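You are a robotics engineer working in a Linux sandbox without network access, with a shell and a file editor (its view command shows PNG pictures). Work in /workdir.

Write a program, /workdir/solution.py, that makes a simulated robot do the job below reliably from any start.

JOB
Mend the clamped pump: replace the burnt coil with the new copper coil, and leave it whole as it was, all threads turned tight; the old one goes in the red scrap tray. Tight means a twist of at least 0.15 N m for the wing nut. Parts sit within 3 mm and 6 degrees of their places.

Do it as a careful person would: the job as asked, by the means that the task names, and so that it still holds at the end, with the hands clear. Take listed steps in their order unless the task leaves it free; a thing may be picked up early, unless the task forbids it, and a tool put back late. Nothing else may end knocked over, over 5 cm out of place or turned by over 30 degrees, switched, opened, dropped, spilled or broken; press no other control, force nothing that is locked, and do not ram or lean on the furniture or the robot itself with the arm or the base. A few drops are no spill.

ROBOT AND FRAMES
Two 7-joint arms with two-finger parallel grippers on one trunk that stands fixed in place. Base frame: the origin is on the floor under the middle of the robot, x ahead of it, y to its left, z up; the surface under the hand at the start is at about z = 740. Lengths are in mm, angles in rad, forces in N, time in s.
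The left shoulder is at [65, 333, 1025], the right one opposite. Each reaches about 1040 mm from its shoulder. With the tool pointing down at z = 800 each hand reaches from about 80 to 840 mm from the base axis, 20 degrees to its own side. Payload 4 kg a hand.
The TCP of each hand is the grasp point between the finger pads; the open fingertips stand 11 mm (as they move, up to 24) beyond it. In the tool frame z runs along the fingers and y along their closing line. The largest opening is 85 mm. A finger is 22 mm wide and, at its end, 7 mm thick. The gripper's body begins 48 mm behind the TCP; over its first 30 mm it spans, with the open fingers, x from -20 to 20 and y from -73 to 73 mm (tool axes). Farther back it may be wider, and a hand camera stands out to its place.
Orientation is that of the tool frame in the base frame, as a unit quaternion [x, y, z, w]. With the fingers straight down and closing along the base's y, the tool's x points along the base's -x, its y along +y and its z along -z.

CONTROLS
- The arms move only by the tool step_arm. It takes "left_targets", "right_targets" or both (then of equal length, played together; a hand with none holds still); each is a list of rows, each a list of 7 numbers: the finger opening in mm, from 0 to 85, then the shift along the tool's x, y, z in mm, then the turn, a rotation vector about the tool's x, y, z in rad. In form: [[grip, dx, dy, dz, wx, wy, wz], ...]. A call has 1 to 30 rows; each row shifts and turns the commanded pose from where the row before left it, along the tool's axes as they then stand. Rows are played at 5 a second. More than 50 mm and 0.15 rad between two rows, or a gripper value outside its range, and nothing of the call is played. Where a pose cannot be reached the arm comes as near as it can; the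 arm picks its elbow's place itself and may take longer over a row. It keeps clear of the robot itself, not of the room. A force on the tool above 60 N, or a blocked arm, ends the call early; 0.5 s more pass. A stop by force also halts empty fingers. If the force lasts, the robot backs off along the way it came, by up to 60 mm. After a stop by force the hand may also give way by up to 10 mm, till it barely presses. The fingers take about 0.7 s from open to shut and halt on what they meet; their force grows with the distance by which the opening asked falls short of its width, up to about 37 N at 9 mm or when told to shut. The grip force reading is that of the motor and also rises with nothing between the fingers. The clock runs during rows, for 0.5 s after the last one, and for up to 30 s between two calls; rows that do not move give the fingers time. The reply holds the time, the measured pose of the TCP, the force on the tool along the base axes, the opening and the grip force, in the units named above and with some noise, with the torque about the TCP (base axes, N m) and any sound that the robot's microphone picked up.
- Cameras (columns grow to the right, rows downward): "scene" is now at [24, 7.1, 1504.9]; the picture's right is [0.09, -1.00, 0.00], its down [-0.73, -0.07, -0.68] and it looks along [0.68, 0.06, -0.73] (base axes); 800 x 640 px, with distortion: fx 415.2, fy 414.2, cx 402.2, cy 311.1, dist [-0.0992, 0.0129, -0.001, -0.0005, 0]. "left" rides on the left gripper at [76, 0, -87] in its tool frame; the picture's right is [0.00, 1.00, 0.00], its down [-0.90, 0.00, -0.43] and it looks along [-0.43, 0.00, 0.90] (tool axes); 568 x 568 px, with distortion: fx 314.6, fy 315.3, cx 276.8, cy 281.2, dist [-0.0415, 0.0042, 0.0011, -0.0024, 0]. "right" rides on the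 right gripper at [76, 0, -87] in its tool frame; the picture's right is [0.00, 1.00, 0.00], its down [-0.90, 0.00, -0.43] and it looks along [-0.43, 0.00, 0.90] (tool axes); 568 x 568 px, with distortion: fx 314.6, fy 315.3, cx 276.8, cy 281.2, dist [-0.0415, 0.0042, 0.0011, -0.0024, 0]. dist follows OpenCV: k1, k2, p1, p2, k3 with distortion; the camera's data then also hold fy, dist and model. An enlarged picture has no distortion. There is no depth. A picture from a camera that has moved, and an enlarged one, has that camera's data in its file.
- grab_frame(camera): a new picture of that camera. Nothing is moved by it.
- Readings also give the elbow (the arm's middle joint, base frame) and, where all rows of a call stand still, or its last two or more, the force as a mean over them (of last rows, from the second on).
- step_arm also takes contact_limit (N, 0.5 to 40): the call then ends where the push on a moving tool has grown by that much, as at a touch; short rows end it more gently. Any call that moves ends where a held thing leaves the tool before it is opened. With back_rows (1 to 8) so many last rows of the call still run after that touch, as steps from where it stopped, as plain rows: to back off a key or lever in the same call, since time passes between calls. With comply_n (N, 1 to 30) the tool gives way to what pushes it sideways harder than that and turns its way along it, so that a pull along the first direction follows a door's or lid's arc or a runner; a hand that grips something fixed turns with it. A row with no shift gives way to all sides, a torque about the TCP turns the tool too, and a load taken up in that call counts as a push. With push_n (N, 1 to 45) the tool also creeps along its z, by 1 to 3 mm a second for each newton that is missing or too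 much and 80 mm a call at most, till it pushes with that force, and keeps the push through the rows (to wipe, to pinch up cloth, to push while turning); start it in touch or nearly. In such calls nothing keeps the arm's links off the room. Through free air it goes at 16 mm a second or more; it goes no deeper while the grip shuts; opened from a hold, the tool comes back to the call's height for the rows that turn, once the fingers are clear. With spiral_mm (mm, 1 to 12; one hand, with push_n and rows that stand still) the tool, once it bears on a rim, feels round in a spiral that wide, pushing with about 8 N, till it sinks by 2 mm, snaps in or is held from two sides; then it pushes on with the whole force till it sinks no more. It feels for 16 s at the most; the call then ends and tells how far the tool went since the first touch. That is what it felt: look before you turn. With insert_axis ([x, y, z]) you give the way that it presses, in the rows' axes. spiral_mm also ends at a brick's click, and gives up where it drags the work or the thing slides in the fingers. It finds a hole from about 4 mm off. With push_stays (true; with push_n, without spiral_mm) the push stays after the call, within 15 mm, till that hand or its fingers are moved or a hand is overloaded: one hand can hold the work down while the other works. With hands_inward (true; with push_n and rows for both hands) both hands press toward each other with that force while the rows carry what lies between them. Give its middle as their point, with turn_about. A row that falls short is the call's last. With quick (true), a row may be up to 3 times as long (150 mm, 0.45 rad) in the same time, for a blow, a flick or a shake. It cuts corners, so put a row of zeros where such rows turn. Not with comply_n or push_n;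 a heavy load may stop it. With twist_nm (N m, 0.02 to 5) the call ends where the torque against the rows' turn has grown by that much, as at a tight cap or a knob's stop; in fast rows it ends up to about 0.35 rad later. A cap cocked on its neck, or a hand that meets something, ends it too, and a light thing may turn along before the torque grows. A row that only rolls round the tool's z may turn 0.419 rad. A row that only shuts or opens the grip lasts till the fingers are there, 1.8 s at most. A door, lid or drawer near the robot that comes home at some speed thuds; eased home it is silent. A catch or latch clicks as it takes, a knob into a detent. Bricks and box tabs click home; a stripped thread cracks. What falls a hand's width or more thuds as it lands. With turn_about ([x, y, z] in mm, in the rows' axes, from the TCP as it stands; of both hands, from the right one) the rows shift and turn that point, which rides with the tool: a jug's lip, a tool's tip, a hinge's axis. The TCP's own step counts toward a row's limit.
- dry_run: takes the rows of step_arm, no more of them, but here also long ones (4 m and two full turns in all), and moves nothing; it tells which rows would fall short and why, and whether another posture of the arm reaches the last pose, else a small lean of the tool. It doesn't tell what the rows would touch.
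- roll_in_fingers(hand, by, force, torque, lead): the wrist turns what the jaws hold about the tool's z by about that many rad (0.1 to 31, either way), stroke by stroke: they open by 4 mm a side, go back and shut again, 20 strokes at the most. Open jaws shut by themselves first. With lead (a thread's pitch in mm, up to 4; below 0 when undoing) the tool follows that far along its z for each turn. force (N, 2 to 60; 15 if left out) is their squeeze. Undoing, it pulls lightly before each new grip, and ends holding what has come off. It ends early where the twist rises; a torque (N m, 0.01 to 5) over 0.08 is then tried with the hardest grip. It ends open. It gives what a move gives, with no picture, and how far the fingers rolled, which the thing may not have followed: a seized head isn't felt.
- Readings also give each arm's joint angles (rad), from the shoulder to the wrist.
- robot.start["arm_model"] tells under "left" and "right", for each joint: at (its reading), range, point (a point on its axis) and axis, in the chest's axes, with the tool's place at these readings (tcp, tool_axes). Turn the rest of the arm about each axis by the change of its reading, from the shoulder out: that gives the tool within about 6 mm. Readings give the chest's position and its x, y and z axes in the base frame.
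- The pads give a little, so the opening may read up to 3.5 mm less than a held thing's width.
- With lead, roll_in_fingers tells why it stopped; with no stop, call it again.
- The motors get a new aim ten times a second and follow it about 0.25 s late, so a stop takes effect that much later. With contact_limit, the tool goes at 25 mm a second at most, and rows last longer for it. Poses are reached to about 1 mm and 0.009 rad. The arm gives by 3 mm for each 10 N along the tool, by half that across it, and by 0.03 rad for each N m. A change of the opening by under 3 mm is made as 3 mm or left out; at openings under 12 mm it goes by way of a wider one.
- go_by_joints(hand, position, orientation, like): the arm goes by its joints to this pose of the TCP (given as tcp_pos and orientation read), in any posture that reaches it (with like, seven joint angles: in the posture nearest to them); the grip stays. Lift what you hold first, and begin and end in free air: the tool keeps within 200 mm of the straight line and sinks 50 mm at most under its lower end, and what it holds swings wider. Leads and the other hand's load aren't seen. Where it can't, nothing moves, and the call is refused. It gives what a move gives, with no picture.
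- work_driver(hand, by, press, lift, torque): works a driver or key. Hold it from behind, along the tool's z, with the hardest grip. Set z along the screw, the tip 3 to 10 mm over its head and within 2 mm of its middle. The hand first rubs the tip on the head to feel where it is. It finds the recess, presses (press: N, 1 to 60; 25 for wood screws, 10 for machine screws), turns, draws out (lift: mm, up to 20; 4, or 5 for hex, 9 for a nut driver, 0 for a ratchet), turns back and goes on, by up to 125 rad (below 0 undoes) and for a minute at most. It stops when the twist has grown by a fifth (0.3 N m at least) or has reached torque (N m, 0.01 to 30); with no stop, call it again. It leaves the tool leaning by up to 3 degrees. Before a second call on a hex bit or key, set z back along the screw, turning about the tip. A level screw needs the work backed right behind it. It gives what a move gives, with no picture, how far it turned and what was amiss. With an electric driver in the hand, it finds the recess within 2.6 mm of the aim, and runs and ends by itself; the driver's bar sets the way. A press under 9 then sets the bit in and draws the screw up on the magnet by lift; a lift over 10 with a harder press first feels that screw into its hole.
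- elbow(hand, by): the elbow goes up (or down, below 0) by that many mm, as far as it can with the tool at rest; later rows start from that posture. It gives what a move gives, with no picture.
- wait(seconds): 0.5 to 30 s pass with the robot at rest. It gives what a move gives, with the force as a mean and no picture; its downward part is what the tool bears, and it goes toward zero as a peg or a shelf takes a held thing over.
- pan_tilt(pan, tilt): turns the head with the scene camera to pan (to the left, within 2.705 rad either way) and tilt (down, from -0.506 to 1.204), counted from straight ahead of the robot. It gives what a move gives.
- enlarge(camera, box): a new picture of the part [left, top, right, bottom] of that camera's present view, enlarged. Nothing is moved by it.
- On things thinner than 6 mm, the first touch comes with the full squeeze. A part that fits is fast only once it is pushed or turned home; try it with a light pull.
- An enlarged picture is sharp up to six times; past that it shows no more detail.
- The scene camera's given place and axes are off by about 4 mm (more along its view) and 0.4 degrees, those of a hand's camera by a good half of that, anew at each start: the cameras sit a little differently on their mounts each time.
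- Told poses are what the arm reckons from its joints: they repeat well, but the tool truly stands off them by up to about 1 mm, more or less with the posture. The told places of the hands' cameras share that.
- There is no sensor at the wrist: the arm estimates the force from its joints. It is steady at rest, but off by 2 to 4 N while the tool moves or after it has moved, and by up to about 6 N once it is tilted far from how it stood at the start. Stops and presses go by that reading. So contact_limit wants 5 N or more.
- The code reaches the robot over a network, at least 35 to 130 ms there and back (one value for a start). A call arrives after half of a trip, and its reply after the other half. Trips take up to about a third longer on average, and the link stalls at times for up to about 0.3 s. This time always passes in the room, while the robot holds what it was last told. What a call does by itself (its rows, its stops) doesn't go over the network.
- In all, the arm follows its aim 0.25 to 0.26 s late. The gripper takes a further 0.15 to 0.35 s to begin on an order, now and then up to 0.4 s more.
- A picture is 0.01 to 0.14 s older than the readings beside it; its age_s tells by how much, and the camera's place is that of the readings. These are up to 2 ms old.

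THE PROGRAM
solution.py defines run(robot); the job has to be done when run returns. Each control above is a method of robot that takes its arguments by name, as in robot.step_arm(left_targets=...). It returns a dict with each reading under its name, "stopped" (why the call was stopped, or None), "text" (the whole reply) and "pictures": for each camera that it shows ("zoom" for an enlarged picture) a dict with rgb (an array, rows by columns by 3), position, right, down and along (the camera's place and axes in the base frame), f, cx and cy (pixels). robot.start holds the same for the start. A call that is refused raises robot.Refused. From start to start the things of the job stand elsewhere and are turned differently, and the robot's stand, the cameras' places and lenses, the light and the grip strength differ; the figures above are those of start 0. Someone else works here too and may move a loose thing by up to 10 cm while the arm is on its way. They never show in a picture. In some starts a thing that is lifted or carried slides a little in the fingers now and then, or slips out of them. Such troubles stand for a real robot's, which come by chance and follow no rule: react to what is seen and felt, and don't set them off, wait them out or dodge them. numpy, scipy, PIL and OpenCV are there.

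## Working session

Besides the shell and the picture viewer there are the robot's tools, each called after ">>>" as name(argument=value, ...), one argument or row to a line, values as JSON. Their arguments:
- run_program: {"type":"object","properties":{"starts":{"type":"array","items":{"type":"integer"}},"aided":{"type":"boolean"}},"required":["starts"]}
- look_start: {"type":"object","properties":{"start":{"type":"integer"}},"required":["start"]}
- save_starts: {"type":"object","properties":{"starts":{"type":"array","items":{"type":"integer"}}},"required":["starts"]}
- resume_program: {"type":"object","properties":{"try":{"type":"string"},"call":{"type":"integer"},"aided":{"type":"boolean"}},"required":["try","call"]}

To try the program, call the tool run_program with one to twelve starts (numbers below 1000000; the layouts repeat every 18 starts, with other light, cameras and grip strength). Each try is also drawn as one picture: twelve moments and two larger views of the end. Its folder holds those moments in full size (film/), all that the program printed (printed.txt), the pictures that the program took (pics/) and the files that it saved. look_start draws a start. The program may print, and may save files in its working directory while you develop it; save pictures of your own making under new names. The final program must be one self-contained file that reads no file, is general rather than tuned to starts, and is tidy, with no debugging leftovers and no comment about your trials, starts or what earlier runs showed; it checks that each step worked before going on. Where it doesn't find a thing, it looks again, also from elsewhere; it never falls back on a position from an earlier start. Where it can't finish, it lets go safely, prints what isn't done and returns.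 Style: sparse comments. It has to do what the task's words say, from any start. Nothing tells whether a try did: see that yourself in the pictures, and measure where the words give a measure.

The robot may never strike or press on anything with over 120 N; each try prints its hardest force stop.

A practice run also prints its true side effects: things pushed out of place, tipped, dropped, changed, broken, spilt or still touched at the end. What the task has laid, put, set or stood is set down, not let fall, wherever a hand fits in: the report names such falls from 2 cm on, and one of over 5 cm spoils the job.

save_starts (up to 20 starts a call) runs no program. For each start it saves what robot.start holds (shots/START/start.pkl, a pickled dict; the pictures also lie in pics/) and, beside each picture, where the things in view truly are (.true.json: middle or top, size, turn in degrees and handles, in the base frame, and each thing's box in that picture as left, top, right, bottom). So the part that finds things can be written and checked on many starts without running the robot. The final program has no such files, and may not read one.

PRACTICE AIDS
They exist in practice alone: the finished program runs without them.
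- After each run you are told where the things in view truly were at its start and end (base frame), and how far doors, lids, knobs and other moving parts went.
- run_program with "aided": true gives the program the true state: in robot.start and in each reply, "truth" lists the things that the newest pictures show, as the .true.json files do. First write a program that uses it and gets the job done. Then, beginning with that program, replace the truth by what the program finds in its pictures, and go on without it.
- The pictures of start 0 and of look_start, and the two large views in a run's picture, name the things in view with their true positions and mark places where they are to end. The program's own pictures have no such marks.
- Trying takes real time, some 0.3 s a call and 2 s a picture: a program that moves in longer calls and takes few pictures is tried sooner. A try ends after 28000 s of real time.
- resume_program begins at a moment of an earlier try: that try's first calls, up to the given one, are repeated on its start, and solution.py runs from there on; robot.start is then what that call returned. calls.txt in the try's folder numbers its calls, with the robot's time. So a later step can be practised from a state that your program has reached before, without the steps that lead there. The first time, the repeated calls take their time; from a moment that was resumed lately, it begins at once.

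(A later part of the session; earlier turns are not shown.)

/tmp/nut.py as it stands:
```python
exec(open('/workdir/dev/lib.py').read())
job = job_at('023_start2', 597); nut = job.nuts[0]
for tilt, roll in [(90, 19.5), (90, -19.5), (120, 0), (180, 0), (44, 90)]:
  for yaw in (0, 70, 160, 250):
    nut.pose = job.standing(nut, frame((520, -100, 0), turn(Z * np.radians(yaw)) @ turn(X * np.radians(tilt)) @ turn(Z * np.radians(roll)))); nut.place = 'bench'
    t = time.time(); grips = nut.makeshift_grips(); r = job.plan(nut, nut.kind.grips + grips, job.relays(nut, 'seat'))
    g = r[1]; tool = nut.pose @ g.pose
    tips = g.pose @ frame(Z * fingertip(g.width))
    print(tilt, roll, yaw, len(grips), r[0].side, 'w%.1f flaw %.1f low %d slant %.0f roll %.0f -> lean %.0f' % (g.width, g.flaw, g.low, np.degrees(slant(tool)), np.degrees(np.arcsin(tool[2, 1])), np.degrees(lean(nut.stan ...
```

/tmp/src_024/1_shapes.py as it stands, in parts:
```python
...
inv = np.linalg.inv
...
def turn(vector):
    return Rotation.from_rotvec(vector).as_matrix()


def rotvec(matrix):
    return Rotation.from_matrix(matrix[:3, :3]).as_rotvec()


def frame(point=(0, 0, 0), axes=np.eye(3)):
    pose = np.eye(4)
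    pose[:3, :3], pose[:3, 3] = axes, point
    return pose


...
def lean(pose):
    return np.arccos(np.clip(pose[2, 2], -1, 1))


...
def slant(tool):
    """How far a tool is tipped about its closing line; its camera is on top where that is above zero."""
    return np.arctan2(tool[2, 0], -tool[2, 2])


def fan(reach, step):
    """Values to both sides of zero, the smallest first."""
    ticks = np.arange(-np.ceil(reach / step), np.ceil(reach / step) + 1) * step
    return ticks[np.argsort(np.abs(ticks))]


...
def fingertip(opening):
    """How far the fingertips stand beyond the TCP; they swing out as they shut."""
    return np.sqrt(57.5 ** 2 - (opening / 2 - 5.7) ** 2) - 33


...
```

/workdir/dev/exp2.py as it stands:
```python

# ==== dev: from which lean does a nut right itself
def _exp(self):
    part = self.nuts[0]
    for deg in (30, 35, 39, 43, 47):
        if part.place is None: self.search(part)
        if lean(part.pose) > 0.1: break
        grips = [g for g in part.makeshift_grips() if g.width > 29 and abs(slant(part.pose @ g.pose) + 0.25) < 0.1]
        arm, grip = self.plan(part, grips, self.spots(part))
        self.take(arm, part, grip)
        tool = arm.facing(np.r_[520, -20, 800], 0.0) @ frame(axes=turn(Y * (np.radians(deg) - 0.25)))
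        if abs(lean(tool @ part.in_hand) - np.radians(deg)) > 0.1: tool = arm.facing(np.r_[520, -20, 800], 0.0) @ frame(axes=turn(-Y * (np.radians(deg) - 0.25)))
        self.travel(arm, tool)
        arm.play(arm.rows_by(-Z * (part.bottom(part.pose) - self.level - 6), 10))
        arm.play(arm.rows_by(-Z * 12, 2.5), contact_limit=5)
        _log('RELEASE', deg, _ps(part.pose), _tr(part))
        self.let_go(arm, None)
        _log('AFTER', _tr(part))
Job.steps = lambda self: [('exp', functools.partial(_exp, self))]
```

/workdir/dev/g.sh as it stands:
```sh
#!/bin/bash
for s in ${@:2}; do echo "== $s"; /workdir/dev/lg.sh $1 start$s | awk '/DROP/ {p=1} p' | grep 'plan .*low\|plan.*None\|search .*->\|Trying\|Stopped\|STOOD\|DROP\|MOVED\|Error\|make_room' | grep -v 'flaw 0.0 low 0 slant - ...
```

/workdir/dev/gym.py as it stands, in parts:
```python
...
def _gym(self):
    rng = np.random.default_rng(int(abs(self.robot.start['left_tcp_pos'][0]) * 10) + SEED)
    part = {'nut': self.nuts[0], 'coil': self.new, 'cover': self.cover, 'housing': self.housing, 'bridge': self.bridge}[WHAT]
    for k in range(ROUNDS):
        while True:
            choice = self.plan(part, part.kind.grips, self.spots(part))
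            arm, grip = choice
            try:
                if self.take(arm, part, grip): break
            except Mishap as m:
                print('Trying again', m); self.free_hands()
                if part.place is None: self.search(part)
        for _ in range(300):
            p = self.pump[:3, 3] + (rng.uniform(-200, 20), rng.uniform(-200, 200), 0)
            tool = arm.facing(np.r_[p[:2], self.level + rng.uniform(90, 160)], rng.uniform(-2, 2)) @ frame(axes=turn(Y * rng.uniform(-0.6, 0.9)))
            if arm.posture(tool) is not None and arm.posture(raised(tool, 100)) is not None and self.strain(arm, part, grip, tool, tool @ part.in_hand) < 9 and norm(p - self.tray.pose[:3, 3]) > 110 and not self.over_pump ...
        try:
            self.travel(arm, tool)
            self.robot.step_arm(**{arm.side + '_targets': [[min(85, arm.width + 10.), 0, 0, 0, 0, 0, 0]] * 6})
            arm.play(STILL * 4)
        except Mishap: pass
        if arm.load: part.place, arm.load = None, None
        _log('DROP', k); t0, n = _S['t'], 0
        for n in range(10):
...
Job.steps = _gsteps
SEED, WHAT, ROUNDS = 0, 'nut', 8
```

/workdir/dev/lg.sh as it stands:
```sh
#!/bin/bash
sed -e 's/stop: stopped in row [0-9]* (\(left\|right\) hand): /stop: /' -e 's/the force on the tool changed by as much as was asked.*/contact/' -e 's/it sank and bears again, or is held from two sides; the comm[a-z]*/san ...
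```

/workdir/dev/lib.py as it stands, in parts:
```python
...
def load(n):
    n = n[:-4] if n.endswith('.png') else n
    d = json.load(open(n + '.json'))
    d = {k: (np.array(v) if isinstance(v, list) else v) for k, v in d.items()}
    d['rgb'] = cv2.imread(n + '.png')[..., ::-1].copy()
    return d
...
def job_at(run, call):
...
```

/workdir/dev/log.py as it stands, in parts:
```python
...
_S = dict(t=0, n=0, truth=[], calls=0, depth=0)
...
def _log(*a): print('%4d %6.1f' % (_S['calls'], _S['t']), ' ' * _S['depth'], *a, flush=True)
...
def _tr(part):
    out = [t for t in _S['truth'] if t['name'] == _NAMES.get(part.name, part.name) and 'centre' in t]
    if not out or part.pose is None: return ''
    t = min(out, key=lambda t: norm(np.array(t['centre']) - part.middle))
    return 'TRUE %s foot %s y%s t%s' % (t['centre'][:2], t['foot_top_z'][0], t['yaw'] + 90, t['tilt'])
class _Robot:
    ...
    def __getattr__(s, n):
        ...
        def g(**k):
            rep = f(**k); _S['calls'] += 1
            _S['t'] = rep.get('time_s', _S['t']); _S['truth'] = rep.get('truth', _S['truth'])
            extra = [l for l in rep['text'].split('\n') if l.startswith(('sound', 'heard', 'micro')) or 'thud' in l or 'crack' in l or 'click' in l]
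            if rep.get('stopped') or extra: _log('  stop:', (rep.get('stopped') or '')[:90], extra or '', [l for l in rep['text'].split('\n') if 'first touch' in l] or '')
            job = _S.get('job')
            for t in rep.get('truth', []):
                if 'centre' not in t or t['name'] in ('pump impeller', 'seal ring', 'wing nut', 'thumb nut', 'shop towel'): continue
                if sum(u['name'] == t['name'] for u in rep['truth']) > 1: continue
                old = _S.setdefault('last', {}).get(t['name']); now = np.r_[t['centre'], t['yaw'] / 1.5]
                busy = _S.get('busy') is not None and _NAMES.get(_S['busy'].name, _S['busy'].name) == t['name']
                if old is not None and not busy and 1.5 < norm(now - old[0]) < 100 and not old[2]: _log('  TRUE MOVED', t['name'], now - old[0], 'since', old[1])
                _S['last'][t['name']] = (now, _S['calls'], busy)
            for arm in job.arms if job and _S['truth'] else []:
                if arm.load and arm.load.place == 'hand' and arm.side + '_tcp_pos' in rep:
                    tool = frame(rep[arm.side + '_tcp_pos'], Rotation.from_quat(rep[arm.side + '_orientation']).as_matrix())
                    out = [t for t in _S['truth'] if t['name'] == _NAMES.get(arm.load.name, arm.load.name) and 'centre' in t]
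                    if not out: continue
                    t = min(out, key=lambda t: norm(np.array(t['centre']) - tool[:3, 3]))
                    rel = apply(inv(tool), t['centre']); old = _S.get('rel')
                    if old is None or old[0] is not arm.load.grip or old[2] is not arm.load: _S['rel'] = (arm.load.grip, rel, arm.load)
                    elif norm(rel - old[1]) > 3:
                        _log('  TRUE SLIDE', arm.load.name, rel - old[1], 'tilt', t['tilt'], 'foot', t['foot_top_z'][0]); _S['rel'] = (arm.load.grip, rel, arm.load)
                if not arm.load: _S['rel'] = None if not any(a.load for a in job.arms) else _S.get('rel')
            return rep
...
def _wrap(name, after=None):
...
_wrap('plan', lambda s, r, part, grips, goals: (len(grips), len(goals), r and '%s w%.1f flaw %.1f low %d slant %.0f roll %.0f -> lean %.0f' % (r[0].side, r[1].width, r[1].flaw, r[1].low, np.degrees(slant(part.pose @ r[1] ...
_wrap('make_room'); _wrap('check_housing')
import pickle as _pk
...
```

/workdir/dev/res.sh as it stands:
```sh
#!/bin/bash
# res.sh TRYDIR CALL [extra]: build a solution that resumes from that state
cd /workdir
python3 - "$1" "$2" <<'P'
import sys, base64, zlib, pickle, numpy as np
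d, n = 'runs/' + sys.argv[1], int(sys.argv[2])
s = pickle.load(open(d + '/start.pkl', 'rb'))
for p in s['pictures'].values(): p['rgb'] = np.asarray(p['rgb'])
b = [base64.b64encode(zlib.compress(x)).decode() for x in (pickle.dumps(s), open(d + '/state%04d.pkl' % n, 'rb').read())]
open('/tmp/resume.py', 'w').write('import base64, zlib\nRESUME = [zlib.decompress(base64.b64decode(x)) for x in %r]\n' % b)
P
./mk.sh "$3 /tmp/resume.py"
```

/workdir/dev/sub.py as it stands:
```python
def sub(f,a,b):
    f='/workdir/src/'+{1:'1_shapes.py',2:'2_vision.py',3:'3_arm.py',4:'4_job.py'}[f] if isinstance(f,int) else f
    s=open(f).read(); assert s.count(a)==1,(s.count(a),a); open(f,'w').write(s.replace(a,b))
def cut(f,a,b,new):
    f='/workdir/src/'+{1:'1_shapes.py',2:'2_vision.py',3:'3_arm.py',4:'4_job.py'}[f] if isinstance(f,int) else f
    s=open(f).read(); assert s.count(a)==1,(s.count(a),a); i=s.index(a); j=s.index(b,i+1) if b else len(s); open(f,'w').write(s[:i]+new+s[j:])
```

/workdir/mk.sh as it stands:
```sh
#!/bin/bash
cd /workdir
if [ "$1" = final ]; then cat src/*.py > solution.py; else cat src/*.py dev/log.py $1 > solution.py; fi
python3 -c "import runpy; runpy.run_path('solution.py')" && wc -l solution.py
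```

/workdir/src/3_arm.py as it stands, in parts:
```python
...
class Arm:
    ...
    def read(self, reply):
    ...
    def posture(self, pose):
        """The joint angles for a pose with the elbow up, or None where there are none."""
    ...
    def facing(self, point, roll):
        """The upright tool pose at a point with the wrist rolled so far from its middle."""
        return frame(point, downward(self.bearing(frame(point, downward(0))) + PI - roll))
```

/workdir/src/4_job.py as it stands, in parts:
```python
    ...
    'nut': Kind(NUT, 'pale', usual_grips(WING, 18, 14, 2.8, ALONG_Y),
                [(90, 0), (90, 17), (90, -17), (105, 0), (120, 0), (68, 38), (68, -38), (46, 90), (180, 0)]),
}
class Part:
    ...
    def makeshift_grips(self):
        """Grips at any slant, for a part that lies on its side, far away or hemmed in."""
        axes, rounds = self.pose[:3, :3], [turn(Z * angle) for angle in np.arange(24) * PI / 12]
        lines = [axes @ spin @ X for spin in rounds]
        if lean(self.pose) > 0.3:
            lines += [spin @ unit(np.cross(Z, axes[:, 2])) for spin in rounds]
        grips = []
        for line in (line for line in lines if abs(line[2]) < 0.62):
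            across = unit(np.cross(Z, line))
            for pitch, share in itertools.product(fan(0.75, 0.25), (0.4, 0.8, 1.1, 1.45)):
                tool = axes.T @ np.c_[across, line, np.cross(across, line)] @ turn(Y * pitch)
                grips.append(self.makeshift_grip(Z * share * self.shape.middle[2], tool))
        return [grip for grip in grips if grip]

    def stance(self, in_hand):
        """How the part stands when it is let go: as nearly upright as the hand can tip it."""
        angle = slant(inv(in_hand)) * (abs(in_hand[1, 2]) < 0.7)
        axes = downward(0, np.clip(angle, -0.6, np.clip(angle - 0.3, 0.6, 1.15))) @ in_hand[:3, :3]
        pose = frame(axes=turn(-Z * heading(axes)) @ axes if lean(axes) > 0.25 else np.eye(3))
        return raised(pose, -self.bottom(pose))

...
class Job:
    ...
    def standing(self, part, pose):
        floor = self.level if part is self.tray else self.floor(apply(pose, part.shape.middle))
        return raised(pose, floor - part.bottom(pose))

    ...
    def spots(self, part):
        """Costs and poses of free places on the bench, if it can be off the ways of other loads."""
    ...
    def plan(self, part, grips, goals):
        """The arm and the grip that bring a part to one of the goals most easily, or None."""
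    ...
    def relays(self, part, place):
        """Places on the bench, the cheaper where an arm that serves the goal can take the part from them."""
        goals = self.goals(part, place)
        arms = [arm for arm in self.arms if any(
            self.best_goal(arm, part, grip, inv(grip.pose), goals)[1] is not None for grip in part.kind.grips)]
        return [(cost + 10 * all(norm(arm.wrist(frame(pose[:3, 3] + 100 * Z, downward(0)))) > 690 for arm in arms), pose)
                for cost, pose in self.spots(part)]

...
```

>>> resume_program(
  try="024_start2",
  call=332,
  aided=true,
)

```text
start 2: the program ran to its end; ended at 760 s after 52 calls; force stops 0; side effects: none; picture: runs/026_start2/film.png
truly, at the start (base frame, mm): copper coil middle [668.0, 121.0, 783.0], turned -90.0 degrees; new copper coil middle [479.0, 10.0, 759.0], turned 64.0 degrees; terminal bridge middle [668.0, 100.0, 807.0], turned -90.0 degrees; rotor housing middle [668.0, 100.0, 833.0], turned -90.0 degrees; seal ring middle [668.0, 100.0, 848.0], turned -90.0 degrees; volute cover middle [654.0, 100.0, 875.0], turned -90.0 degrees; wing nut middle [668.0, 153.0, 867.0], turned -90.0 degrees; wing nut middle [668.0, 47.0, 867.0], turned -90.0 degrees; burnt coil middle [668.0, 79.0, 783.0], turned -90.0 degrees; red scrap tray top [728.0, -120.0, 744.0], turned -90.0 degrees
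truly, at the end (base frame, mm): copper coil middle [668.0, 121.0, 783.0], turned -90.0 degrees; new copper coil middle [475.0, 13.0, 759.0], turned 65.0 degrees; terminal bridge middle [668.0, 100.0, 807.0], turned -90.0 degrees; rotor housing middle [668.0, 100.0, 833.0], turned -90.0 degrees; seal ring middle [668.0, 100.0, 848.0], turned -90.0 degrees; volute cover middle [654.0, 100.0, 875.0], turned -90.0 degrees; wing nut middle [668.0, 153.0, 867.0], turned -90.0 degrees; wing nut middle [528.0, -15.0, 749.0], turned 34.0 degrees; burnt coil middle [668.0, 79.0, 783.0], turned -90.0 degrees; red scrap tray top [728.0, -120.0, 744.0], turned -90.0 degrees; red scrap tray middle [728.0, -120.0, 757.0], turned -90.0 degrees; shop towel middle [668.0, -327.0, 759.0], its own corners [[641.0, -294.0, 741.0], [611.0, -423.0, 743.0], [745.0, -373.0, 741.0], [655.0, -224.0, 741.0]], 18% lying open; pump leaflet middle [926.0, 82.0, 873.0], turned -95.0 degrees; thumb nut middle [576.0, 523.0, 759.0], turned -90.0 degrees; thumb nut middle [576.0, 473.0, 759.0], turned -90.0 degrees; thumb nut middle [576.0, 573.0, 759.0], turned -90.0 degrees
```

```bash
cd /workdir; dev/lg.sh 026 start2 | grep -v '^$' | grep 'RELEASE\|AFTER\|Error\|Stopped\|shut_on\|plan\|line' | cut -c1-200; python3 /tmp/nut.py
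```

```text
 337 681.1 plan right wing nut -> 24 128 right w30.2 flaw 3.2 low 1 slant -14 roll 0 -> lean 0
 371 740.1 shut_on right right wing nut -> 30.8 [475.3 121.3 766.2] j [ 0.6 1.1 -0.6 1.3 0.9 1.1 1.3] TRUE [479.0, 119.0] foot 740.0 y249.0 t0
 377 752.9 RELEASE 30 [526.9 -14.5 743.7] y-55.8 l29.9 TRUE [522.0, -18.0] foot 740.0 y123.0 t30
 379 755.7 AFTER TRUE [528.0, -15.0] foot 740.0 y124.0 t0
 384 759.6 plan right wing nut -> 24 128 None
 File "solution.py", line 1747, in run
 File "solution.py", line 1623, in run
 File "solution.py", line 1758, in _exp
 arm, grip = self.plan(part, grips, self.spots(part))
TypeError: cannot unpack non-iterable NoneType object
 File "solution.py", line 1747, in run
 File "solution.py", line 1623, in run
 File "solution.py", line 1758, in _exp
 arm, grip = self.plan(part, grips, self.spots(part))
TypeError: cannot unpack non-iterable NoneType object
90 19.5 0 418 left w29.4 flaw 6.8 low 1 slant -0 roll 0 -> lean 28 pt [ 0.28  0.38 13.09] tips [-2.01 -6.1  13.09] h 0.3 4.8s
90 19.5 70 418 left w29.4 flaw 6.8 low 1 slant 0 roll 0 -> lean 28 pt [ 0.28  0.38 13.09] tips [-2.01 -6.1  13.09] h 0.3 5.0s
90 19.5 160 418 left w29.4 flaw 6.8 low 1 slant 0 roll 0 -> lean 28 pt [ 0.28  0.38 13.09] tips [-2.01 -6.1  13.09] h 0.3 5.7s
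90 19.5 250 418 left w30.0 flaw 7.5 low 1 slant 0 roll 0 -> lean 28 pt [-1.22  0.14 10.22] tips [-3.27 -5.65 10.22] h 0.3 5.0s
90 -19.5 0 416 left w29.4 flaw 6.8 low 1 slant -0 roll -0 -> lean 28 pt [-0.28  0.38 13.09] tips [ 2.01 -6.1  13.09] h 0.3 5.1s
90 -19.5 70 416 left w29.4 flaw 6.8 low 1 slant 0 roll -0 -> lean 28 pt [-0.28  0.38 13.09] tips [ 2.01 -6.1  13.09] h 0.3 4.5s
90 -19.5 160 416 left w29.4 flaw 6.8 low 1 slant 0 roll 0 -> lean 28 pt [-0.28  0.38 13.09] tips [ 2.01 -6.1  13.09] h 0.3 5.3s
90 -19.5 250 416 left w29.4 flaw 6.8 low 1 slant -0 roll -0 -> lean 28 pt [-0.28  0.38 13.09] tips [ 2.01 -6.1  13.09] h 0.3 4.9s
120 0 0 444 left w30.3 flaw 2.9 low 1 slant 0 roll 0 -> lean 54 pt [-0.   -2.49 11.34] tips [-0.   -4.38 12.43] h 0.3 5.4s
120 0 70 444 left w30.3 flaw 2.9 low 1 slant 0 roll 0 -> lean 54 pt [-0.   -2.49 11.34] tips [-0.   -4.38 12.43] h 0.3 5.2s
120 0 160 444 left w29.8 flaw 6.6 low 1 slant -29 roll -0 -> lean 25 pt [-0.    0.58  7.19] tips [ 0.   -1.29  7.23] h 5.6 5.2s
120 0 250 444 left w30.3 flaw 2.9 low 1 slant -0 roll -0 -> lean 86 pt [ 0.   -2.49 11.34] tips [ 0.   -4.38 12.43] h 0.3 5.3s
180 0 0 336 left w13.4 flaw 2.1 low 1 slant -43 roll -0 -> lean 71 pt [-0.8   0.    6.34] tips [ 2.8 -0.  10.2] h 7.8 5.5s
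180 0 70 336 left w13.5 flaw 2.2 low 0 slant -14 roll -0 -> lean 100 pt [ 0.16 -0.    4.24] tips [ 2.47 -0.   13.29] h 4.7 5.6s
180 0 160 336 left w13.5 flaw 2.3 low 1 slant -0 roll -0 -> lean 114 pt [-0.   0.   4.9] tips [ 0.  -0.  17.2] h 0.8 5.6s
180 0 250 336 left w13.5 flaw 2.2 low 0 slant -14 roll 0 -> lean 100 pt [-0.16  0.    4.24] tips [-2.47  0.   13.29] h 4.7 5.4s
44 90 0 636 left w13.5 flaw 2.5 low 0 slant 0 roll 0 -> lean 0 pt [-4.51  0.    8.38] tips [-6.95  0.    5.86] h 4.0 5.6s
44 90 70 636 left w13.5 flaw 2.5 low 0 slant -0 roll 0 -> lean 0 pt [-4.51 -0.    8.38] tips [-6.95 -0.    5.86] h 4.0 5.0s
44 90 160 636 left w13.5 flaw 2.5 low 0 slant -0 roll 0 -> lean 0 pt [-4.51 -0.    8.38] tips [-6.95 -0.    5.86] h 4.0 5.9s
44 90 250 636 left w13.5 flaw 2.5 low 0 slant 0 roll -0 -> lean 0 pt [-4.51 -0.    8.38] tips [-6.95 -0.    5.86] h 4.0 5.3s
```

```bash
cd /workdir; sed -i 's/np.r_\[520, -20, 800\]/np.r_[470, 190, 800]/g; s/(30, 35, 39, 43, 47)/(35, 39, 43, 47, 51)/; s/self.plan(part, grips, self.spots(part))/self.arms[0], min(grips, key=lambda g: g.flaw + self.strain(self.arms[0], part, g, part.pose @ g.pose, part.pose))/' dev/exp2.py; dev/res.sh 024_start2 332 dev/exp2.py
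```

```text
1770 solution.py
```

>>> resume_program(
  try="024_start2",
  call=332,
  aided=true,
)

```text
start 2: the program ran to its end; ended at 812 s after 84 calls; force stops 0; side effects: none; picture: runs/027_start2/film.png
truly, at the start (base frame, mm): copper coil middle [668.0, 121.0, 783.0], turned -90.0 degrees; new copper coil middle [479.0, 10.0, 759.0], turned 64.0 degrees; terminal bridge middle [668.0, 100.0, 807.0], turned -90.0 degrees; rotor housing middle [668.0, 100.0, 833.0], turned -90.0 degrees; seal ring middle [668.0, 100.0, 848.0], turned -90.0 degrees; volute cover middle [654.0, 100.0, 875.0], turned -90.0 degrees; wing nut middle [668.0, 153.0, 867.0], turned -90.0 degrees; wing nut middle [668.0, 47.0, 867.0], turned -90.0 degrees; burnt coil middle [668.0, 79.0, 783.0], turned -90.0 degrees; red scrap tray top [728.0, -120.0, 744.0], turned -90.0 degrees
truly, at the end (base frame, mm): copper coil middle [668.0, 121.0, 783.0], turned -90.0 degrees; new copper coil middle [479.0, 10.0, 759.0], turned 64.0 degrees; terminal bridge middle [668.0, 100.0, 807.0], turned -90.0 degrees; rotor housing middle [668.0, 100.0, 833.0], turned -90.0 degrees; seal ring middle [668.0, 100.0, 848.0], turned -90.0 degrees; volute cover middle [654.0, 100.0, 875.0], turned -90.0 degrees; wing nut middle [668.0, 153.0, 867.0], turned -90.0 degrees; wing nut middle [471.0, 193.0, 746.0], turned 76.0 degrees; burnt coil middle [668.0, 79.0, 783.0], turned -90.0 degrees; red scrap tray top [728.0, -120.0, 744.0], turned -90.0 degrees; thumb nut middle [576.0, 523.0, 759.0], turned -90.0 degrees; thumb nut middle [576.0, 473.0, 759.0], turned -90.0 degrees; thumb nut middle [576.0, 573.0, 759.0], turned -90.0 degrees
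```

```bash
cd /workdir; dev/lg.sh 027 start2 | grep -v '^$' | grep 'RELEASE\|AFTER\|Error\|Stopped\|shut_on\|plan\|line' | cut -c1-200
```

```text
 350 703.9 shut_on left right wing nut -> 30.8 [473.9 121.7 765.5] j [ 0.3 0.7 -0.3 2.1 0.9 0.3 2.1] TRUE [479.0, 119.0] foot 740.0 y249.0 t1
 356 719.6 RELEASE 35 [479.2 185. 743.7] y-108.7 l35.2 TRUE [474.0, 187.0] foot 740.0 y71.0 t35
 358 722.4 AFTER TRUE [482.0, 184.0] foot 740.0 y71.0 t0
 379 748.0 shut_on left right wing nut -> 30.5 [484.6 184.3 765.5] j [ 0.3 0.9 -0.1 1.6 0.1 1. -0.1] TRUE [482.0, 185.0] foot 740.0 y72.0 t0
 385 759.6 RELEASE 39 [483.7 184.2 743.8] y-108.6 l38.9 TRUE [478.0, 186.0] foot 740.0 y72.0 t39
 387 762.5 AFTER TRUE [485.0, 184.0] foot 740.0 y73.0 t0
 401 782.4 shut_on left right wing nut -> 30.5 [489.1 183.8 765.6] j [ 0.3 0.9 -0.1 1.6 -0. 1. -0.2] TRUE [485.0, 183.0] foot 740.0 y72.0 t1
 407 794.3 RELEASE 43 [485.6 184.6 744.3] y-123.7 l43.1 TRUE [479.0, 186.0] foot 737.0 y50.0 t43
 409 797.1 AFTER TRUE [471.0, 193.0] foot 735.0 y166.0 t90
```

```bash
cd /workdir; python3 - <<'E'
exec(open('/workdir/dev/sub.py').read())
sub(4, "itertools.product(fan(0.75, 0.25), (0.4, 0.8, 1.1, 1.45))", "itertools.product(np.arange(-3, 4) * 0.28, (0.4, 0.8, 1.1, 1.45))")
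sub(4, "np.clip(angle - 0.3, 0.6, 1.15)", "np.clip(angle - 0.3, 0.6, 1.2)")
sub(4, "(46, 90), (180, 0)]),", "(46, 90), (180, 0)],\n                steady=0.66),")
E
cat > /tmp/nut.py <<'E'
exec(open('/workdir/dev/lib.py').read())
job = job_at('023_start2', 597); nut = job.nuts[0]
for at in [(520, -100, 0), (600, 260, 0)]:
 for tilt, roll in [(90, 19.5), (120, 0)]:
  for yaw in range(0, 360, 40):
    nut.pose = job.standing(nut, frame(at, turn(Z * np.radians(yaw)) @ turn(X * np.radians(tilt)) @ turn(Z * np.radians(roll)))); nut.place = 'bench'
    t = time.time(); grips = nut.makeshift_grips(); r = job.plan(nut, nut.kind.grips + grips, job.relays(nut, 'seat'))
    if r is None: print(tilt, yaw, None); continue
    g = r[1]; tool = nut.pose @ g.pose
    tips = g.pose @ frame(Z * fingertip(g.width))
    print(tilt, roll, yaw, len(grips), r[0].side, 'w%.1f flaw %.1f low %d slant %.0f roll %.0f -> lean %.0f' % (g.width, g.flaw, g.low, np.degrees(slant(tool)), np.degrees(np.arcsin(tool[2, 1])), np.degrees(lean(nut.stance(inv(g.pose))))), 'pt', g.point, 'h %.1f' % ((nut.pose @ tips)[2, 3] - job.level), 'j7 %.1f' % r[0].posture(tool)[6], '%.1fs' % (time.time() - t))
E
python3 /tmp/nut.py; python3 -c "
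import pickle
s=pickle.load(open('/workdir/shots/0/start.pkl','rb')); print(s['arm_model']['left']['range'])"
```

```text
90 19.5 0 410 left w29.4 flaw 6.8 low 1 slant -0 roll 0 -> lean 26 pt [ 0.28  0.38 13.09] h 0.3 j7 1.1 4.9s
90 19.5 40 410 left w29.4 flaw 6.8 low 1 slant -0 roll -0 -> lean 26 pt [ 0.28  0.38 13.09] h 0.3 j7 0.4 4.5s
90 19.5 80 410 left w29.4 flaw 6.8 low 1 slant -0 roll -0 -> lean 26 pt [ 0.28  0.38 13.09] h 0.3 j7 -0.3 4.4s
90 19.5 120 410 left w29.4 flaw 6.8 low 1 slant -0 roll 0 -> lean 26 pt [ 0.28  0.38 13.09] h 0.3 j7 -1.0 4.6s
90 19.5 160 410 left w29.4 flaw 6.8 low 1 slant 0 roll 0 -> lean 26 pt [ 0.28  0.38 13.09] h 0.3 j7 -1.7 4.8s
90 19.5 200 410 left w29.4 flaw 6.8 low 1 slant 0 roll -0 -> lean 26 pt [ 0.28  0.38 13.09] h 0.3 j7 -2.4 4.4s
90 19.5 240 410 left w30.0 flaw 7.5 low 1 slant -0 roll -0 -> lean 26 pt [-1.22  0.14 10.22] h 0.3 j7 2.6 4.3s
90 19.5 280 410 left w29.4 flaw 6.8 low 1 slant -0 roll 0 -> lean 26 pt [ 0.28  0.38 13.09] h 0.3 j7 2.5 4.5s
90 19.5 320 410 left w29.4 flaw 6.8 low 1 slant 0 roll 0 -> lean 26 pt [ 0.28  0.38 13.09] h 0.3 j7 1.8 4.6s
120 0 0 408 left w30.2 flaw 5.0 low 1 slant -16 roll 0 -> lean 35 pt [-0.   -0.51 10.03] h 3.3 j7 0.7 3.3s
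120 0 40 408 right w30.2 flaw 5.0 low 1 slant -16 roll 0 -> lean 35 pt [-0.   -0.51 10.03] h 3.3 j7 -0.9 3.8s
120 0 80 408 left w29.9 flaw 5.1 low 1 slant -16 roll 0 -> lean 35 pt [-0.   -1.37  7.54] h 3.3 j7 -0.5 3.9s
120 0 120 408 left w30.2 flaw 5.0 low 1 slant -16 roll 0 -> lean 35 pt [-0.   -0.51 10.03] h 3.3 j7 -1.0 3.3s
120 0 160 408 left w30.2 flaw 5.0 low 1 slant -16 roll -0 -> lean 35 pt [ 0.   -0.51 10.03] h 3.3 j7 -1.6 3.1s
120 0 200 408 left w30.2 flaw 5.0 low 1 slant -16 roll 0 -> lean 35 pt [-0.   -0.51 10.03] h 3.3 j7 -2.4 3.3s
120 0 240 408 left w30.2 flaw 5.0 low 1 slant -16 roll -0 -> lean 35 pt [ 0.   -0.51 10.03] h 3.3 j7 2.7 3.5s
120 0 280 408 left w30.2 flaw 5.0 low 1 slant -16 roll 0 -> lean 35 pt [-0.   -0.51 10.03] h 3.3 j7 1.8 3.3s
120 0 320 408 left w30.2 flaw 5.0 low 1 slant -16 roll -0 -> lean 35 pt [ 0.   -0.51 10.03] h 3.3 j7 1.2 3.2s
90 19.5 0 410 left w29.4 flaw 6.8 low 1 slant -0 roll 0 -> lean 26 pt [ 0.28  0.38 13.09] h 0.3 j7 1.7 4.8s
90 19.5 40 410 left w30.0 flaw 7.5 low 1 slant 0 roll -0 -> lean 26 pt [-1.22  0.14 10.22] h 0.3 j7 0.5 4.2s
90 19.5 80 410 left w29.4 flaw 6.8 low 1 slant -0 roll -0 -> lean 26 pt [ 0.28  0.38 13.09] h 0.3 j7 0.3 5.2s
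90 19.5 120 410 left w29.4 flaw 6.8 low 1 slant -0 roll 0 -> lean 26 pt [ 0.28  0.38 13.09] h 0.3 j7 -0.4 4.8s
90 19.5 160 410 left w29.4 flaw 6.8 low 1 slant 0 roll 0 -> lean 26 pt [ 0.28  0.38 13.09] h 0.3 j7 -1.1 5.0s
90 19.5 200 410 left w29.4 flaw 6.8 low 1 slant 0 roll -0 -> lean 26 pt [ 0.28  0.38 13.09] h 0.3 j7 -1.8 5.4s
90 19.5 240 410 left w29.4 flaw 6.8 low 1 slant -0 roll 0 -> lean 26 pt [ 0.28  0.38 13.09] h 0.3 j7 -2.5 5.0s
90 19.5 280 410 left w30.0 flaw 7.5 low 1 slant -0 roll 0 -> lean 26 pt [-1.22  0.14 10.22] h 0.3 j7 2.6 4.6s
90 19.5 320 410 left w29.4 flaw 6.8 low 1 slant 0 roll 0 -> lean 26 pt [ 0.28  0.38 13.09] h 0.3 j7 2.4 5.3s
120 0 0 408 left w30.3 flaw 2.9 low 1 slant -0 roll 0 -> lean 86 pt [ 0.   -2.49 11.34] h 0.3 j7 -1.7 5.2s
120 0 40 408 left w30.3 flaw 2.9 low 1 slant -0 roll -0 -> lean 86 pt [ 0.   -2.49 11.34] h 0.3 j7 -2.4 4.6s
120 0 80 408 left w30.2 flaw 5.0 low 1 slant -16 roll 0 -> lean 35 pt [-0.   -0.51 10.03] h 3.3 j7 0.0 3.8s
120 0 120 408 left w30.2 flaw 5.0 low 1 slant -16 roll 0 -> lean 35 pt [-0.   -0.51 10.03] h 3.3 j7 -0.5 4.0s
120 0 160 408 left w30.2 flaw 5.0 low 1 slant -16 roll -0 -> lean 35 pt [ 0.   -0.51 10.03] h 3.3 j7 -1.0 3.9s
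120 0 200 408 left w30.2 flaw 5.0 low 1 slant -16 roll 0 -> lean 35 pt [-0.   -0.51 10.03] h 3.3 j7 -1.5 3.8s
120 0 240 408 left w30.2 flaw 5.0 low 1 slant -16 roll -0 -> lean 35 pt [ 0.   -0.51 10.03] h 3.3 j7 -2.3 3.5s
120 0 280 408 left w29.9 flaw 5.1 low 1 slant -16 roll 0 -> lean 35 pt [ 0.   -1.37  7.54] h 3.3 j7 2.5 3.2s
120 0 320 408 left w30.2 flaw 5.0 low 1 slant -16 roll -0 -> lean 35 pt [ 0.   -0.51 10.03] h 3.3 j7 1.6 3.7s
[[-3.05433, 3.05433], [-2.19911, 2.19911], [-3.05433, 3.05433], [0.03491, 2.53073], [-3.05433, 3.05433], [-2.04204, 2.04204], [-3.05433, 3.05433]]
```

```bash
cd /workdir; python3 - <<'E'
exec(open('/workdir/dev/sub.py').read())
g='/workdir/dev/gym.py'
sub(g, """            choice = self.plan(part, part.kind.grips, self.spots(part))
""", """            grips = part.kind.grips
            if LIE: grips = [g for g in part.makeshift_grips() if g.width > 29 and slant(part.pose @ g.pose) < -0.2] or grips
            choice = self.plan(part, grips, self.spots(part)) or self.plan(part, part.kind.grips, self.spots(part))
            if choice is None: return _log('NO PLAN')
""")
sub(g, """            if arm.posture(tool) is not None and""", """            if LIE: tool = arm.facing(np.r_[p[:2], self.level + rng.uniform(45, 60)], rng.uniform(-2, 2)) @ frame(axes=turn(Y * rng.uniform(0.8, 1.0)) @ turn(Z * rng.uniform(-0.5, 0.5)))
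            if arm.posture(tool) is not None and""")
sub(g, "SEED, WHAT, ROUNDS = 0, 'nut', 8", "SEED, WHAT, ROUNDS, LIE = 1, 'nut', 6, True")
l='/workdir/dev/log.py'
sub(l, "_wrap('make_room')", """_so = Job.shut_on
def _so2(self, arm, part, grip):
    o = arm.open_to
    def spy(w):
        o(w)
        if w == 0: _S['w'] = arm.width
    arm.open_to = spy
    try: _so(self, arm, part, grip)
    except Mishap: _log('MISS width', _S.get('w'), 'for %.1f' % grip.width, _tr(part)); raise
    finally: del arm.open_to
Job.shut_on = _so2
_mv, _se = Arm.move, Arm.settle
def _why(f, word):
    def g(self, target, *a, **k):
        try: return f(self, target, *a, **k)
        except Mishap as m:
            if word in str(m): _log('WHY', word, self.side, 'at', self.pose[:3, 3], 'tool z', self.pose[:3, 2] * 100, 'x', self.pose[:3, 0] * 100, 'short', (target - self.pose)[:3, 3], np.degrees(rotvec(inv(self.pose) @ target)), 'j', self.joints, 'want', self.posture(target), 'F', _S.get('F', {}).get(self.side))
            raise
    return g
Arm.move, Arm.settle = _why(_mv, 'met'), _why(_se, 'short')
_wrap('make_room')""")
sub(l, "            job = _S.get('job')\n", "            job = _S.get('job'); _S['F'] = {s: rep.get(s + '_ft_force') for s in ('left', 'right')}\n")
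E
sed -i "s/Trying\\\\|Stopped\\\\|STOOD/Trying\\\\|MISS\\\\|WHY\\\\|Stopped\\\\|STOOD/; s/cut -c1-110/cut -c1-190/" dev/g.sh; sed -i "s/'SLIDE/'WHY\\\\|MISS\\\\|SLIDE/" dev/sum.sh; cat dev/g.sh dev/sum.sh; ./mk.sh dev/gym.py
```

```text
#!/bin/bash
for s in ${@:2}; do echo "== $s"; /workdir/dev/lg.sh $1 start$s | awk '/DROP/ {p=1} p' | grep 'plan .*low\|plan.*None\|search .*->\|Trying\|MISS\|WHY\|Stopped\|STOOD\|DROP\|MOVED\|Error\|make_room' | grep -v 'flaw 0.0 low 0 slant -\?0 ' | sed -e 's/^ *\([0-9]*\) [0-9.]* /\1 /' -e 's/\(left\|right\) wing //' -e 's/-> [0-9]* [0-9]* //' -e 's/ foot [0-9.]*//' -e 's/Trying again: //' -e 's/\.0\([],]\)/\1/g' | cut -c1-190; done
#!/bin/bash
for d in /workdir/runs/$1_*; do s=${d##*_}; echo "== $s $(grep END $d/printed.txt)"; /workdir/dev/lg.sh $1 $s | grep 'WHY\|MISS\|SLIDE\|MOVED\|DROP\|make_room\|Trying\|Stopped\|search\|feel_in\|look .* False\|load.*False\|thud\|crack\|tight at\|Error\|Traceback' | cut -c1-150 | head -${2:-14}; done
1813 solution.py
```

>>> run_program(
  starts=[2,8,13,16],
  aided=true,
)

```text
start 2: the program ran to its end; ended at 1283 s after 660 calls; force stops 0; side effects: none; picture: runs/028_start2/film.png
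truly, at the start (base frame, mm): copper coil middle [668.0, 121.0, 783.0], turned -90.0 degrees; new copper coil middle [479.0, 10.0, 759.0], turned 64.0 degrees; terminal bridge middle [668.0, 100.0, 807.0], turned -90.0 degrees; rotor housing middle [668.0, 100.0, 833.0], turned -90.0 degrees; seal ring middle [668.0, 100.0, 848.0], turned -90.0 degrees; volute cover middle [654.0, 100.0, 875.0], turned -90.0 degrees; wing nut middle [668.0, 153.0, 867.0], turned -90.0 degrees; wing nut middle [668.0, 47.0, 867.0], turned -90.0 degrees; burnt coil middle [668.0, 79.0, 783.0], turned -90.0 degrees; red scrap tray top [728.0, -120.0, 744.0], turned -90.0 degrees
truly, at the end (base frame, mm): copper coil middle [668.0, 121.0, 783.0], turned -90.0 degrees; new copper coil middle [479.0, 10.0, 759.0], turned 64.0 degrees; terminal bridge middle [668.0, 100.0, 807.0], turned -90.0 degrees; rotor housing middle [668.0, 100.0, 833.0], turned -90.0 degrees; seal ring middle [669.0, 100.0, 848.0], turned -89.0 degrees; volute cover middle [654.0, 100.0, 875.0], turned -90.0 degrees; wing nut middle [668.0, 153.0, 867.0], turned -88.0 degrees; wing nut middle [466.0, -159.0, 749.0], turned -68.0 degrees; burnt coil middle [668.0, 79.0, 783.0], turned -90.0 degrees; red scrap tray top [728.0, -120.0, 744.0], turned -90.0 degrees; thumb nut middle [576.0, 523.0, 759.0], turned -90.0 degrees; thumb nut middle [576.0, 473.0, 759.0], turned -90.0 degrees; thumb nut middle [576.0, 573.0, 759.0], turned -90.0 degrees

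start 8: the program ran to its end; ended at 851 s after 440 calls; force stops 0; side effects: none; picture: runs/028_start8/film.png
truly, at the start (base frame, mm): copper coil middle [618.0, 171.0, 783.0], turned -90.0 degrees; new copper coil middle [479.0, 5.0, 759.0], turned -59.0 degrees; terminal bridge middle [618.0, 150.0, 807.0], turned -90.0 degrees; rotor housing middle [618.0, 150.0, 833.0], turned -90.0 degrees; seal ring middle [618.0, 150.0, 848.0], turned -90.0 degrees; volute cover middle [604.0, 150.0, 875.0], turned -90.0 degrees; wing nut middle [618.0, 203.0, 867.0], turned -90.0 degrees; wing nut middle [618.0, 97.0, 867.0], turned -90.0 degrees; burnt coil middle [618.0, 129.0, 783.0], turned -90.0 degrees; red scrap tray top [678.0, -70.0, 744.0], turned -90.0 degrees; shop towel middle [618.0, -277.0, 759.0], its own corners [[591.0, -244.0, 741.0], [561.0, -373.0, 743.0], [695.0, -323.0, 741.0], [605.0, -174.0, 741.0]], 18% lying open; red scrap tray middle [678.0, -70.0, 757.0], turned -90.0 degrees
truly, at the end (base frame, mm): copper coil middle [618.0, 171.0, 783.0], turned -90.0 degrees; new copper coil middle [479.0, 5.0, 759.0], turned -59.0 degrees; terminal bridge middle [618.0, 150.0, 807.0], turned -90.0 degrees; rotor housing middle [618.0, 150.0, 833.0], turned -90.0 degrees; seal ring middle [618.0, 150.0, 848.0], turned -90.0 degrees; volute cover middle [604.0, 150.0, 875.0], turned -90.0 degrees; wing nut middle [618.0, 203.0, 867.0], turned -90.0 degrees; wing nut middle [552.0, -2.0, 749.0], turned 16.0 degrees; burnt coil middle [618.0, 129.0, 783.0], turned -90.0 degrees; red scrap tray top [678.0, -70.0, 744.0], turned -90.0 degrees; thumb nut middle [526.0, 523.0, 759.0], turned -90.0 degrees; thumb nut middle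 [526.0, 573.0, 759.0], turned -90.0 degrees; thumb nut middle [526.0, 623.0, 759.0], turned -90.0 degrees; thumb nut middle [526.0, 673.0, 759.0], turned -90.0 degrees; spinner cap middle [581.0, 565.0, 763.0], turned -90.0 degrees

start 13: the program ran to its end; ended at 883 s after 417 calls; force stops 0; side effects: none; picture: runs/028_start13/film.png
truly, at the start (base frame, mm): copper coil middle [618.0, 71.0, 783.0], turned -90.0 degrees; new copper coil middle [496.0, -211.0, 759.0], turned 74.0 degrees; terminal bridge middle [618.0, 50.0, 807.0], turned -90.0 degrees; rotor housing middle [618.0, 50.0, 833.0], turned -90.0 degrees; volute cover middle [604.0, 50.0, 875.0], turned -90.0 degrees; wing nut middle [618.0, 103.0, 867.0], turned -90.0 degrees; wing nut middle [618.0, -3.0, 867.0], turned -90.0 degrees; burnt coil middle [618.0, 29.0, 783.0], turned -90.0 degrees; red scrap tray top [683.0, -106.0, 744.0], turned -75.0 degrees; red scrap tray middle [683.0, -106.0, 757.0], turned -75.0 degrees; thumb nut middle [526.0, 423.0, 759.0], turned -90.0 degrees; rotor middle [638.0, 360.0, 824.0], turned -90.0 degrees; thumb nut middle [526.0, 473.0, 759.0], turned -90.0 degrees; shop towel middle [618.0, -377.0, 759.0], its own corners [[591.0, -344.0, 741.0], [561.0, -473.0, 743.0], [695.0, -423.0, 741.0], [605.0, -274.0, 741.0]], 18% lying open
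truly, at the end (base frame, mm): copper coil middle [618.0, 71.0, 783.0], turned -90.0 degrees; new copper coil middle [496.0, -211.0, 759.0], turned 74.0 degrees; terminal bridge middle [618.0, 50.0, 807.0], turned -90.0 degrees; rotor housing middle [618.0, 50.0, 833.0], turned -90.0 degrees; volute cover middle [604.0, 50.0, 875.0], turned -90.0 degrees; wing nut middle [618.0, 103.0, 867.0], turned -90.0 degrees; wing nut middle [437.0, 2.0, 749.0], turned -69.0 degrees; burnt coil middle [618.0, 29.0, 783.0], turned -90.0 degrees; red scrap tray top [683.0, -106.0, 744.0], turned -75.0 degrees; thumb nut middle [526.0, 523.0, 759.0], turned -90.0 degrees; thumb nut middle [526.0, 473.0, 759.0], turned -90.0 degrees; thumb nut middle [526.0, 573.0, 759.0], turned -90.0 degrees; thumb nut middle [526.0, 423.0, 759.0], turned -90.0 degrees; spinner cap middle [581.0, 465.0, 763.0], turned -90.0 degrees; drive collar middle [581.0, 540.0, 757.0], turned -90.0 degrees

start 16: the program ran to its end; ended at 1469 s after 671 calls; force stops 0; side effects: none; picture: runs/028_start16/film.png
truly, at the start (base frame, mm): copper coil middle [718.0, 271.0, 783.0], turned -90.0 degrees; new copper coil middle [755.0, 398.0, 759.0], turned -29.0 degrees; terminal bridge middle [718.0, 250.0, 807.0], turned -90.0 degrees; rotor housing middle [718.0, 250.0, 833.0], turned -90.0 degrees; seal ring middle [718.0, 250.0, 848.0], turned -90.0 degrees; volute cover middle [704.0, 250.0, 875.0], turned -90.0 degrees; wing nut middle [718.0, 303.0, 867.0], turned -90.0 degrees; wing nut middle [718.0, 197.0, 867.0], turned -90.0 degrees; burnt coil middle [718.0, 229.0, 783.0], turned -90.0 degrees; red scrap tray top [726.0, 51.0, 744.0], turned -19.0 degrees
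truly, at the end (base frame, mm): copper coil middle [718.0, 271.0, 783.0], turned -90.0 degrees; new copper coil middle [755.0, 398.0, 759.0], turned -29.0 degrees; terminal bridge middle [718.0, 250.0, 807.0], turned -90.0 degrees; rotor housing middle [718.0, 250.0, 833.0], turned -90.0 degrees; seal ring middle [718.0, 250.0, 848.0], turned -90.0 degrees; volute cover middle [704.0, 250.0, 875.0], turned -90.0 degrees; wing nut middle [718.0, 303.0, 867.0], turned -73.0 degrees; wing nut middle [474.0, 219.0, 746.0], turned 1.0 degrees; burnt coil middle [718.0, 229.0, 783.0], turned -90.0 degrees; red scrap tray top [726.0, 51.0, 744.0], turned -19.0 degrees
```

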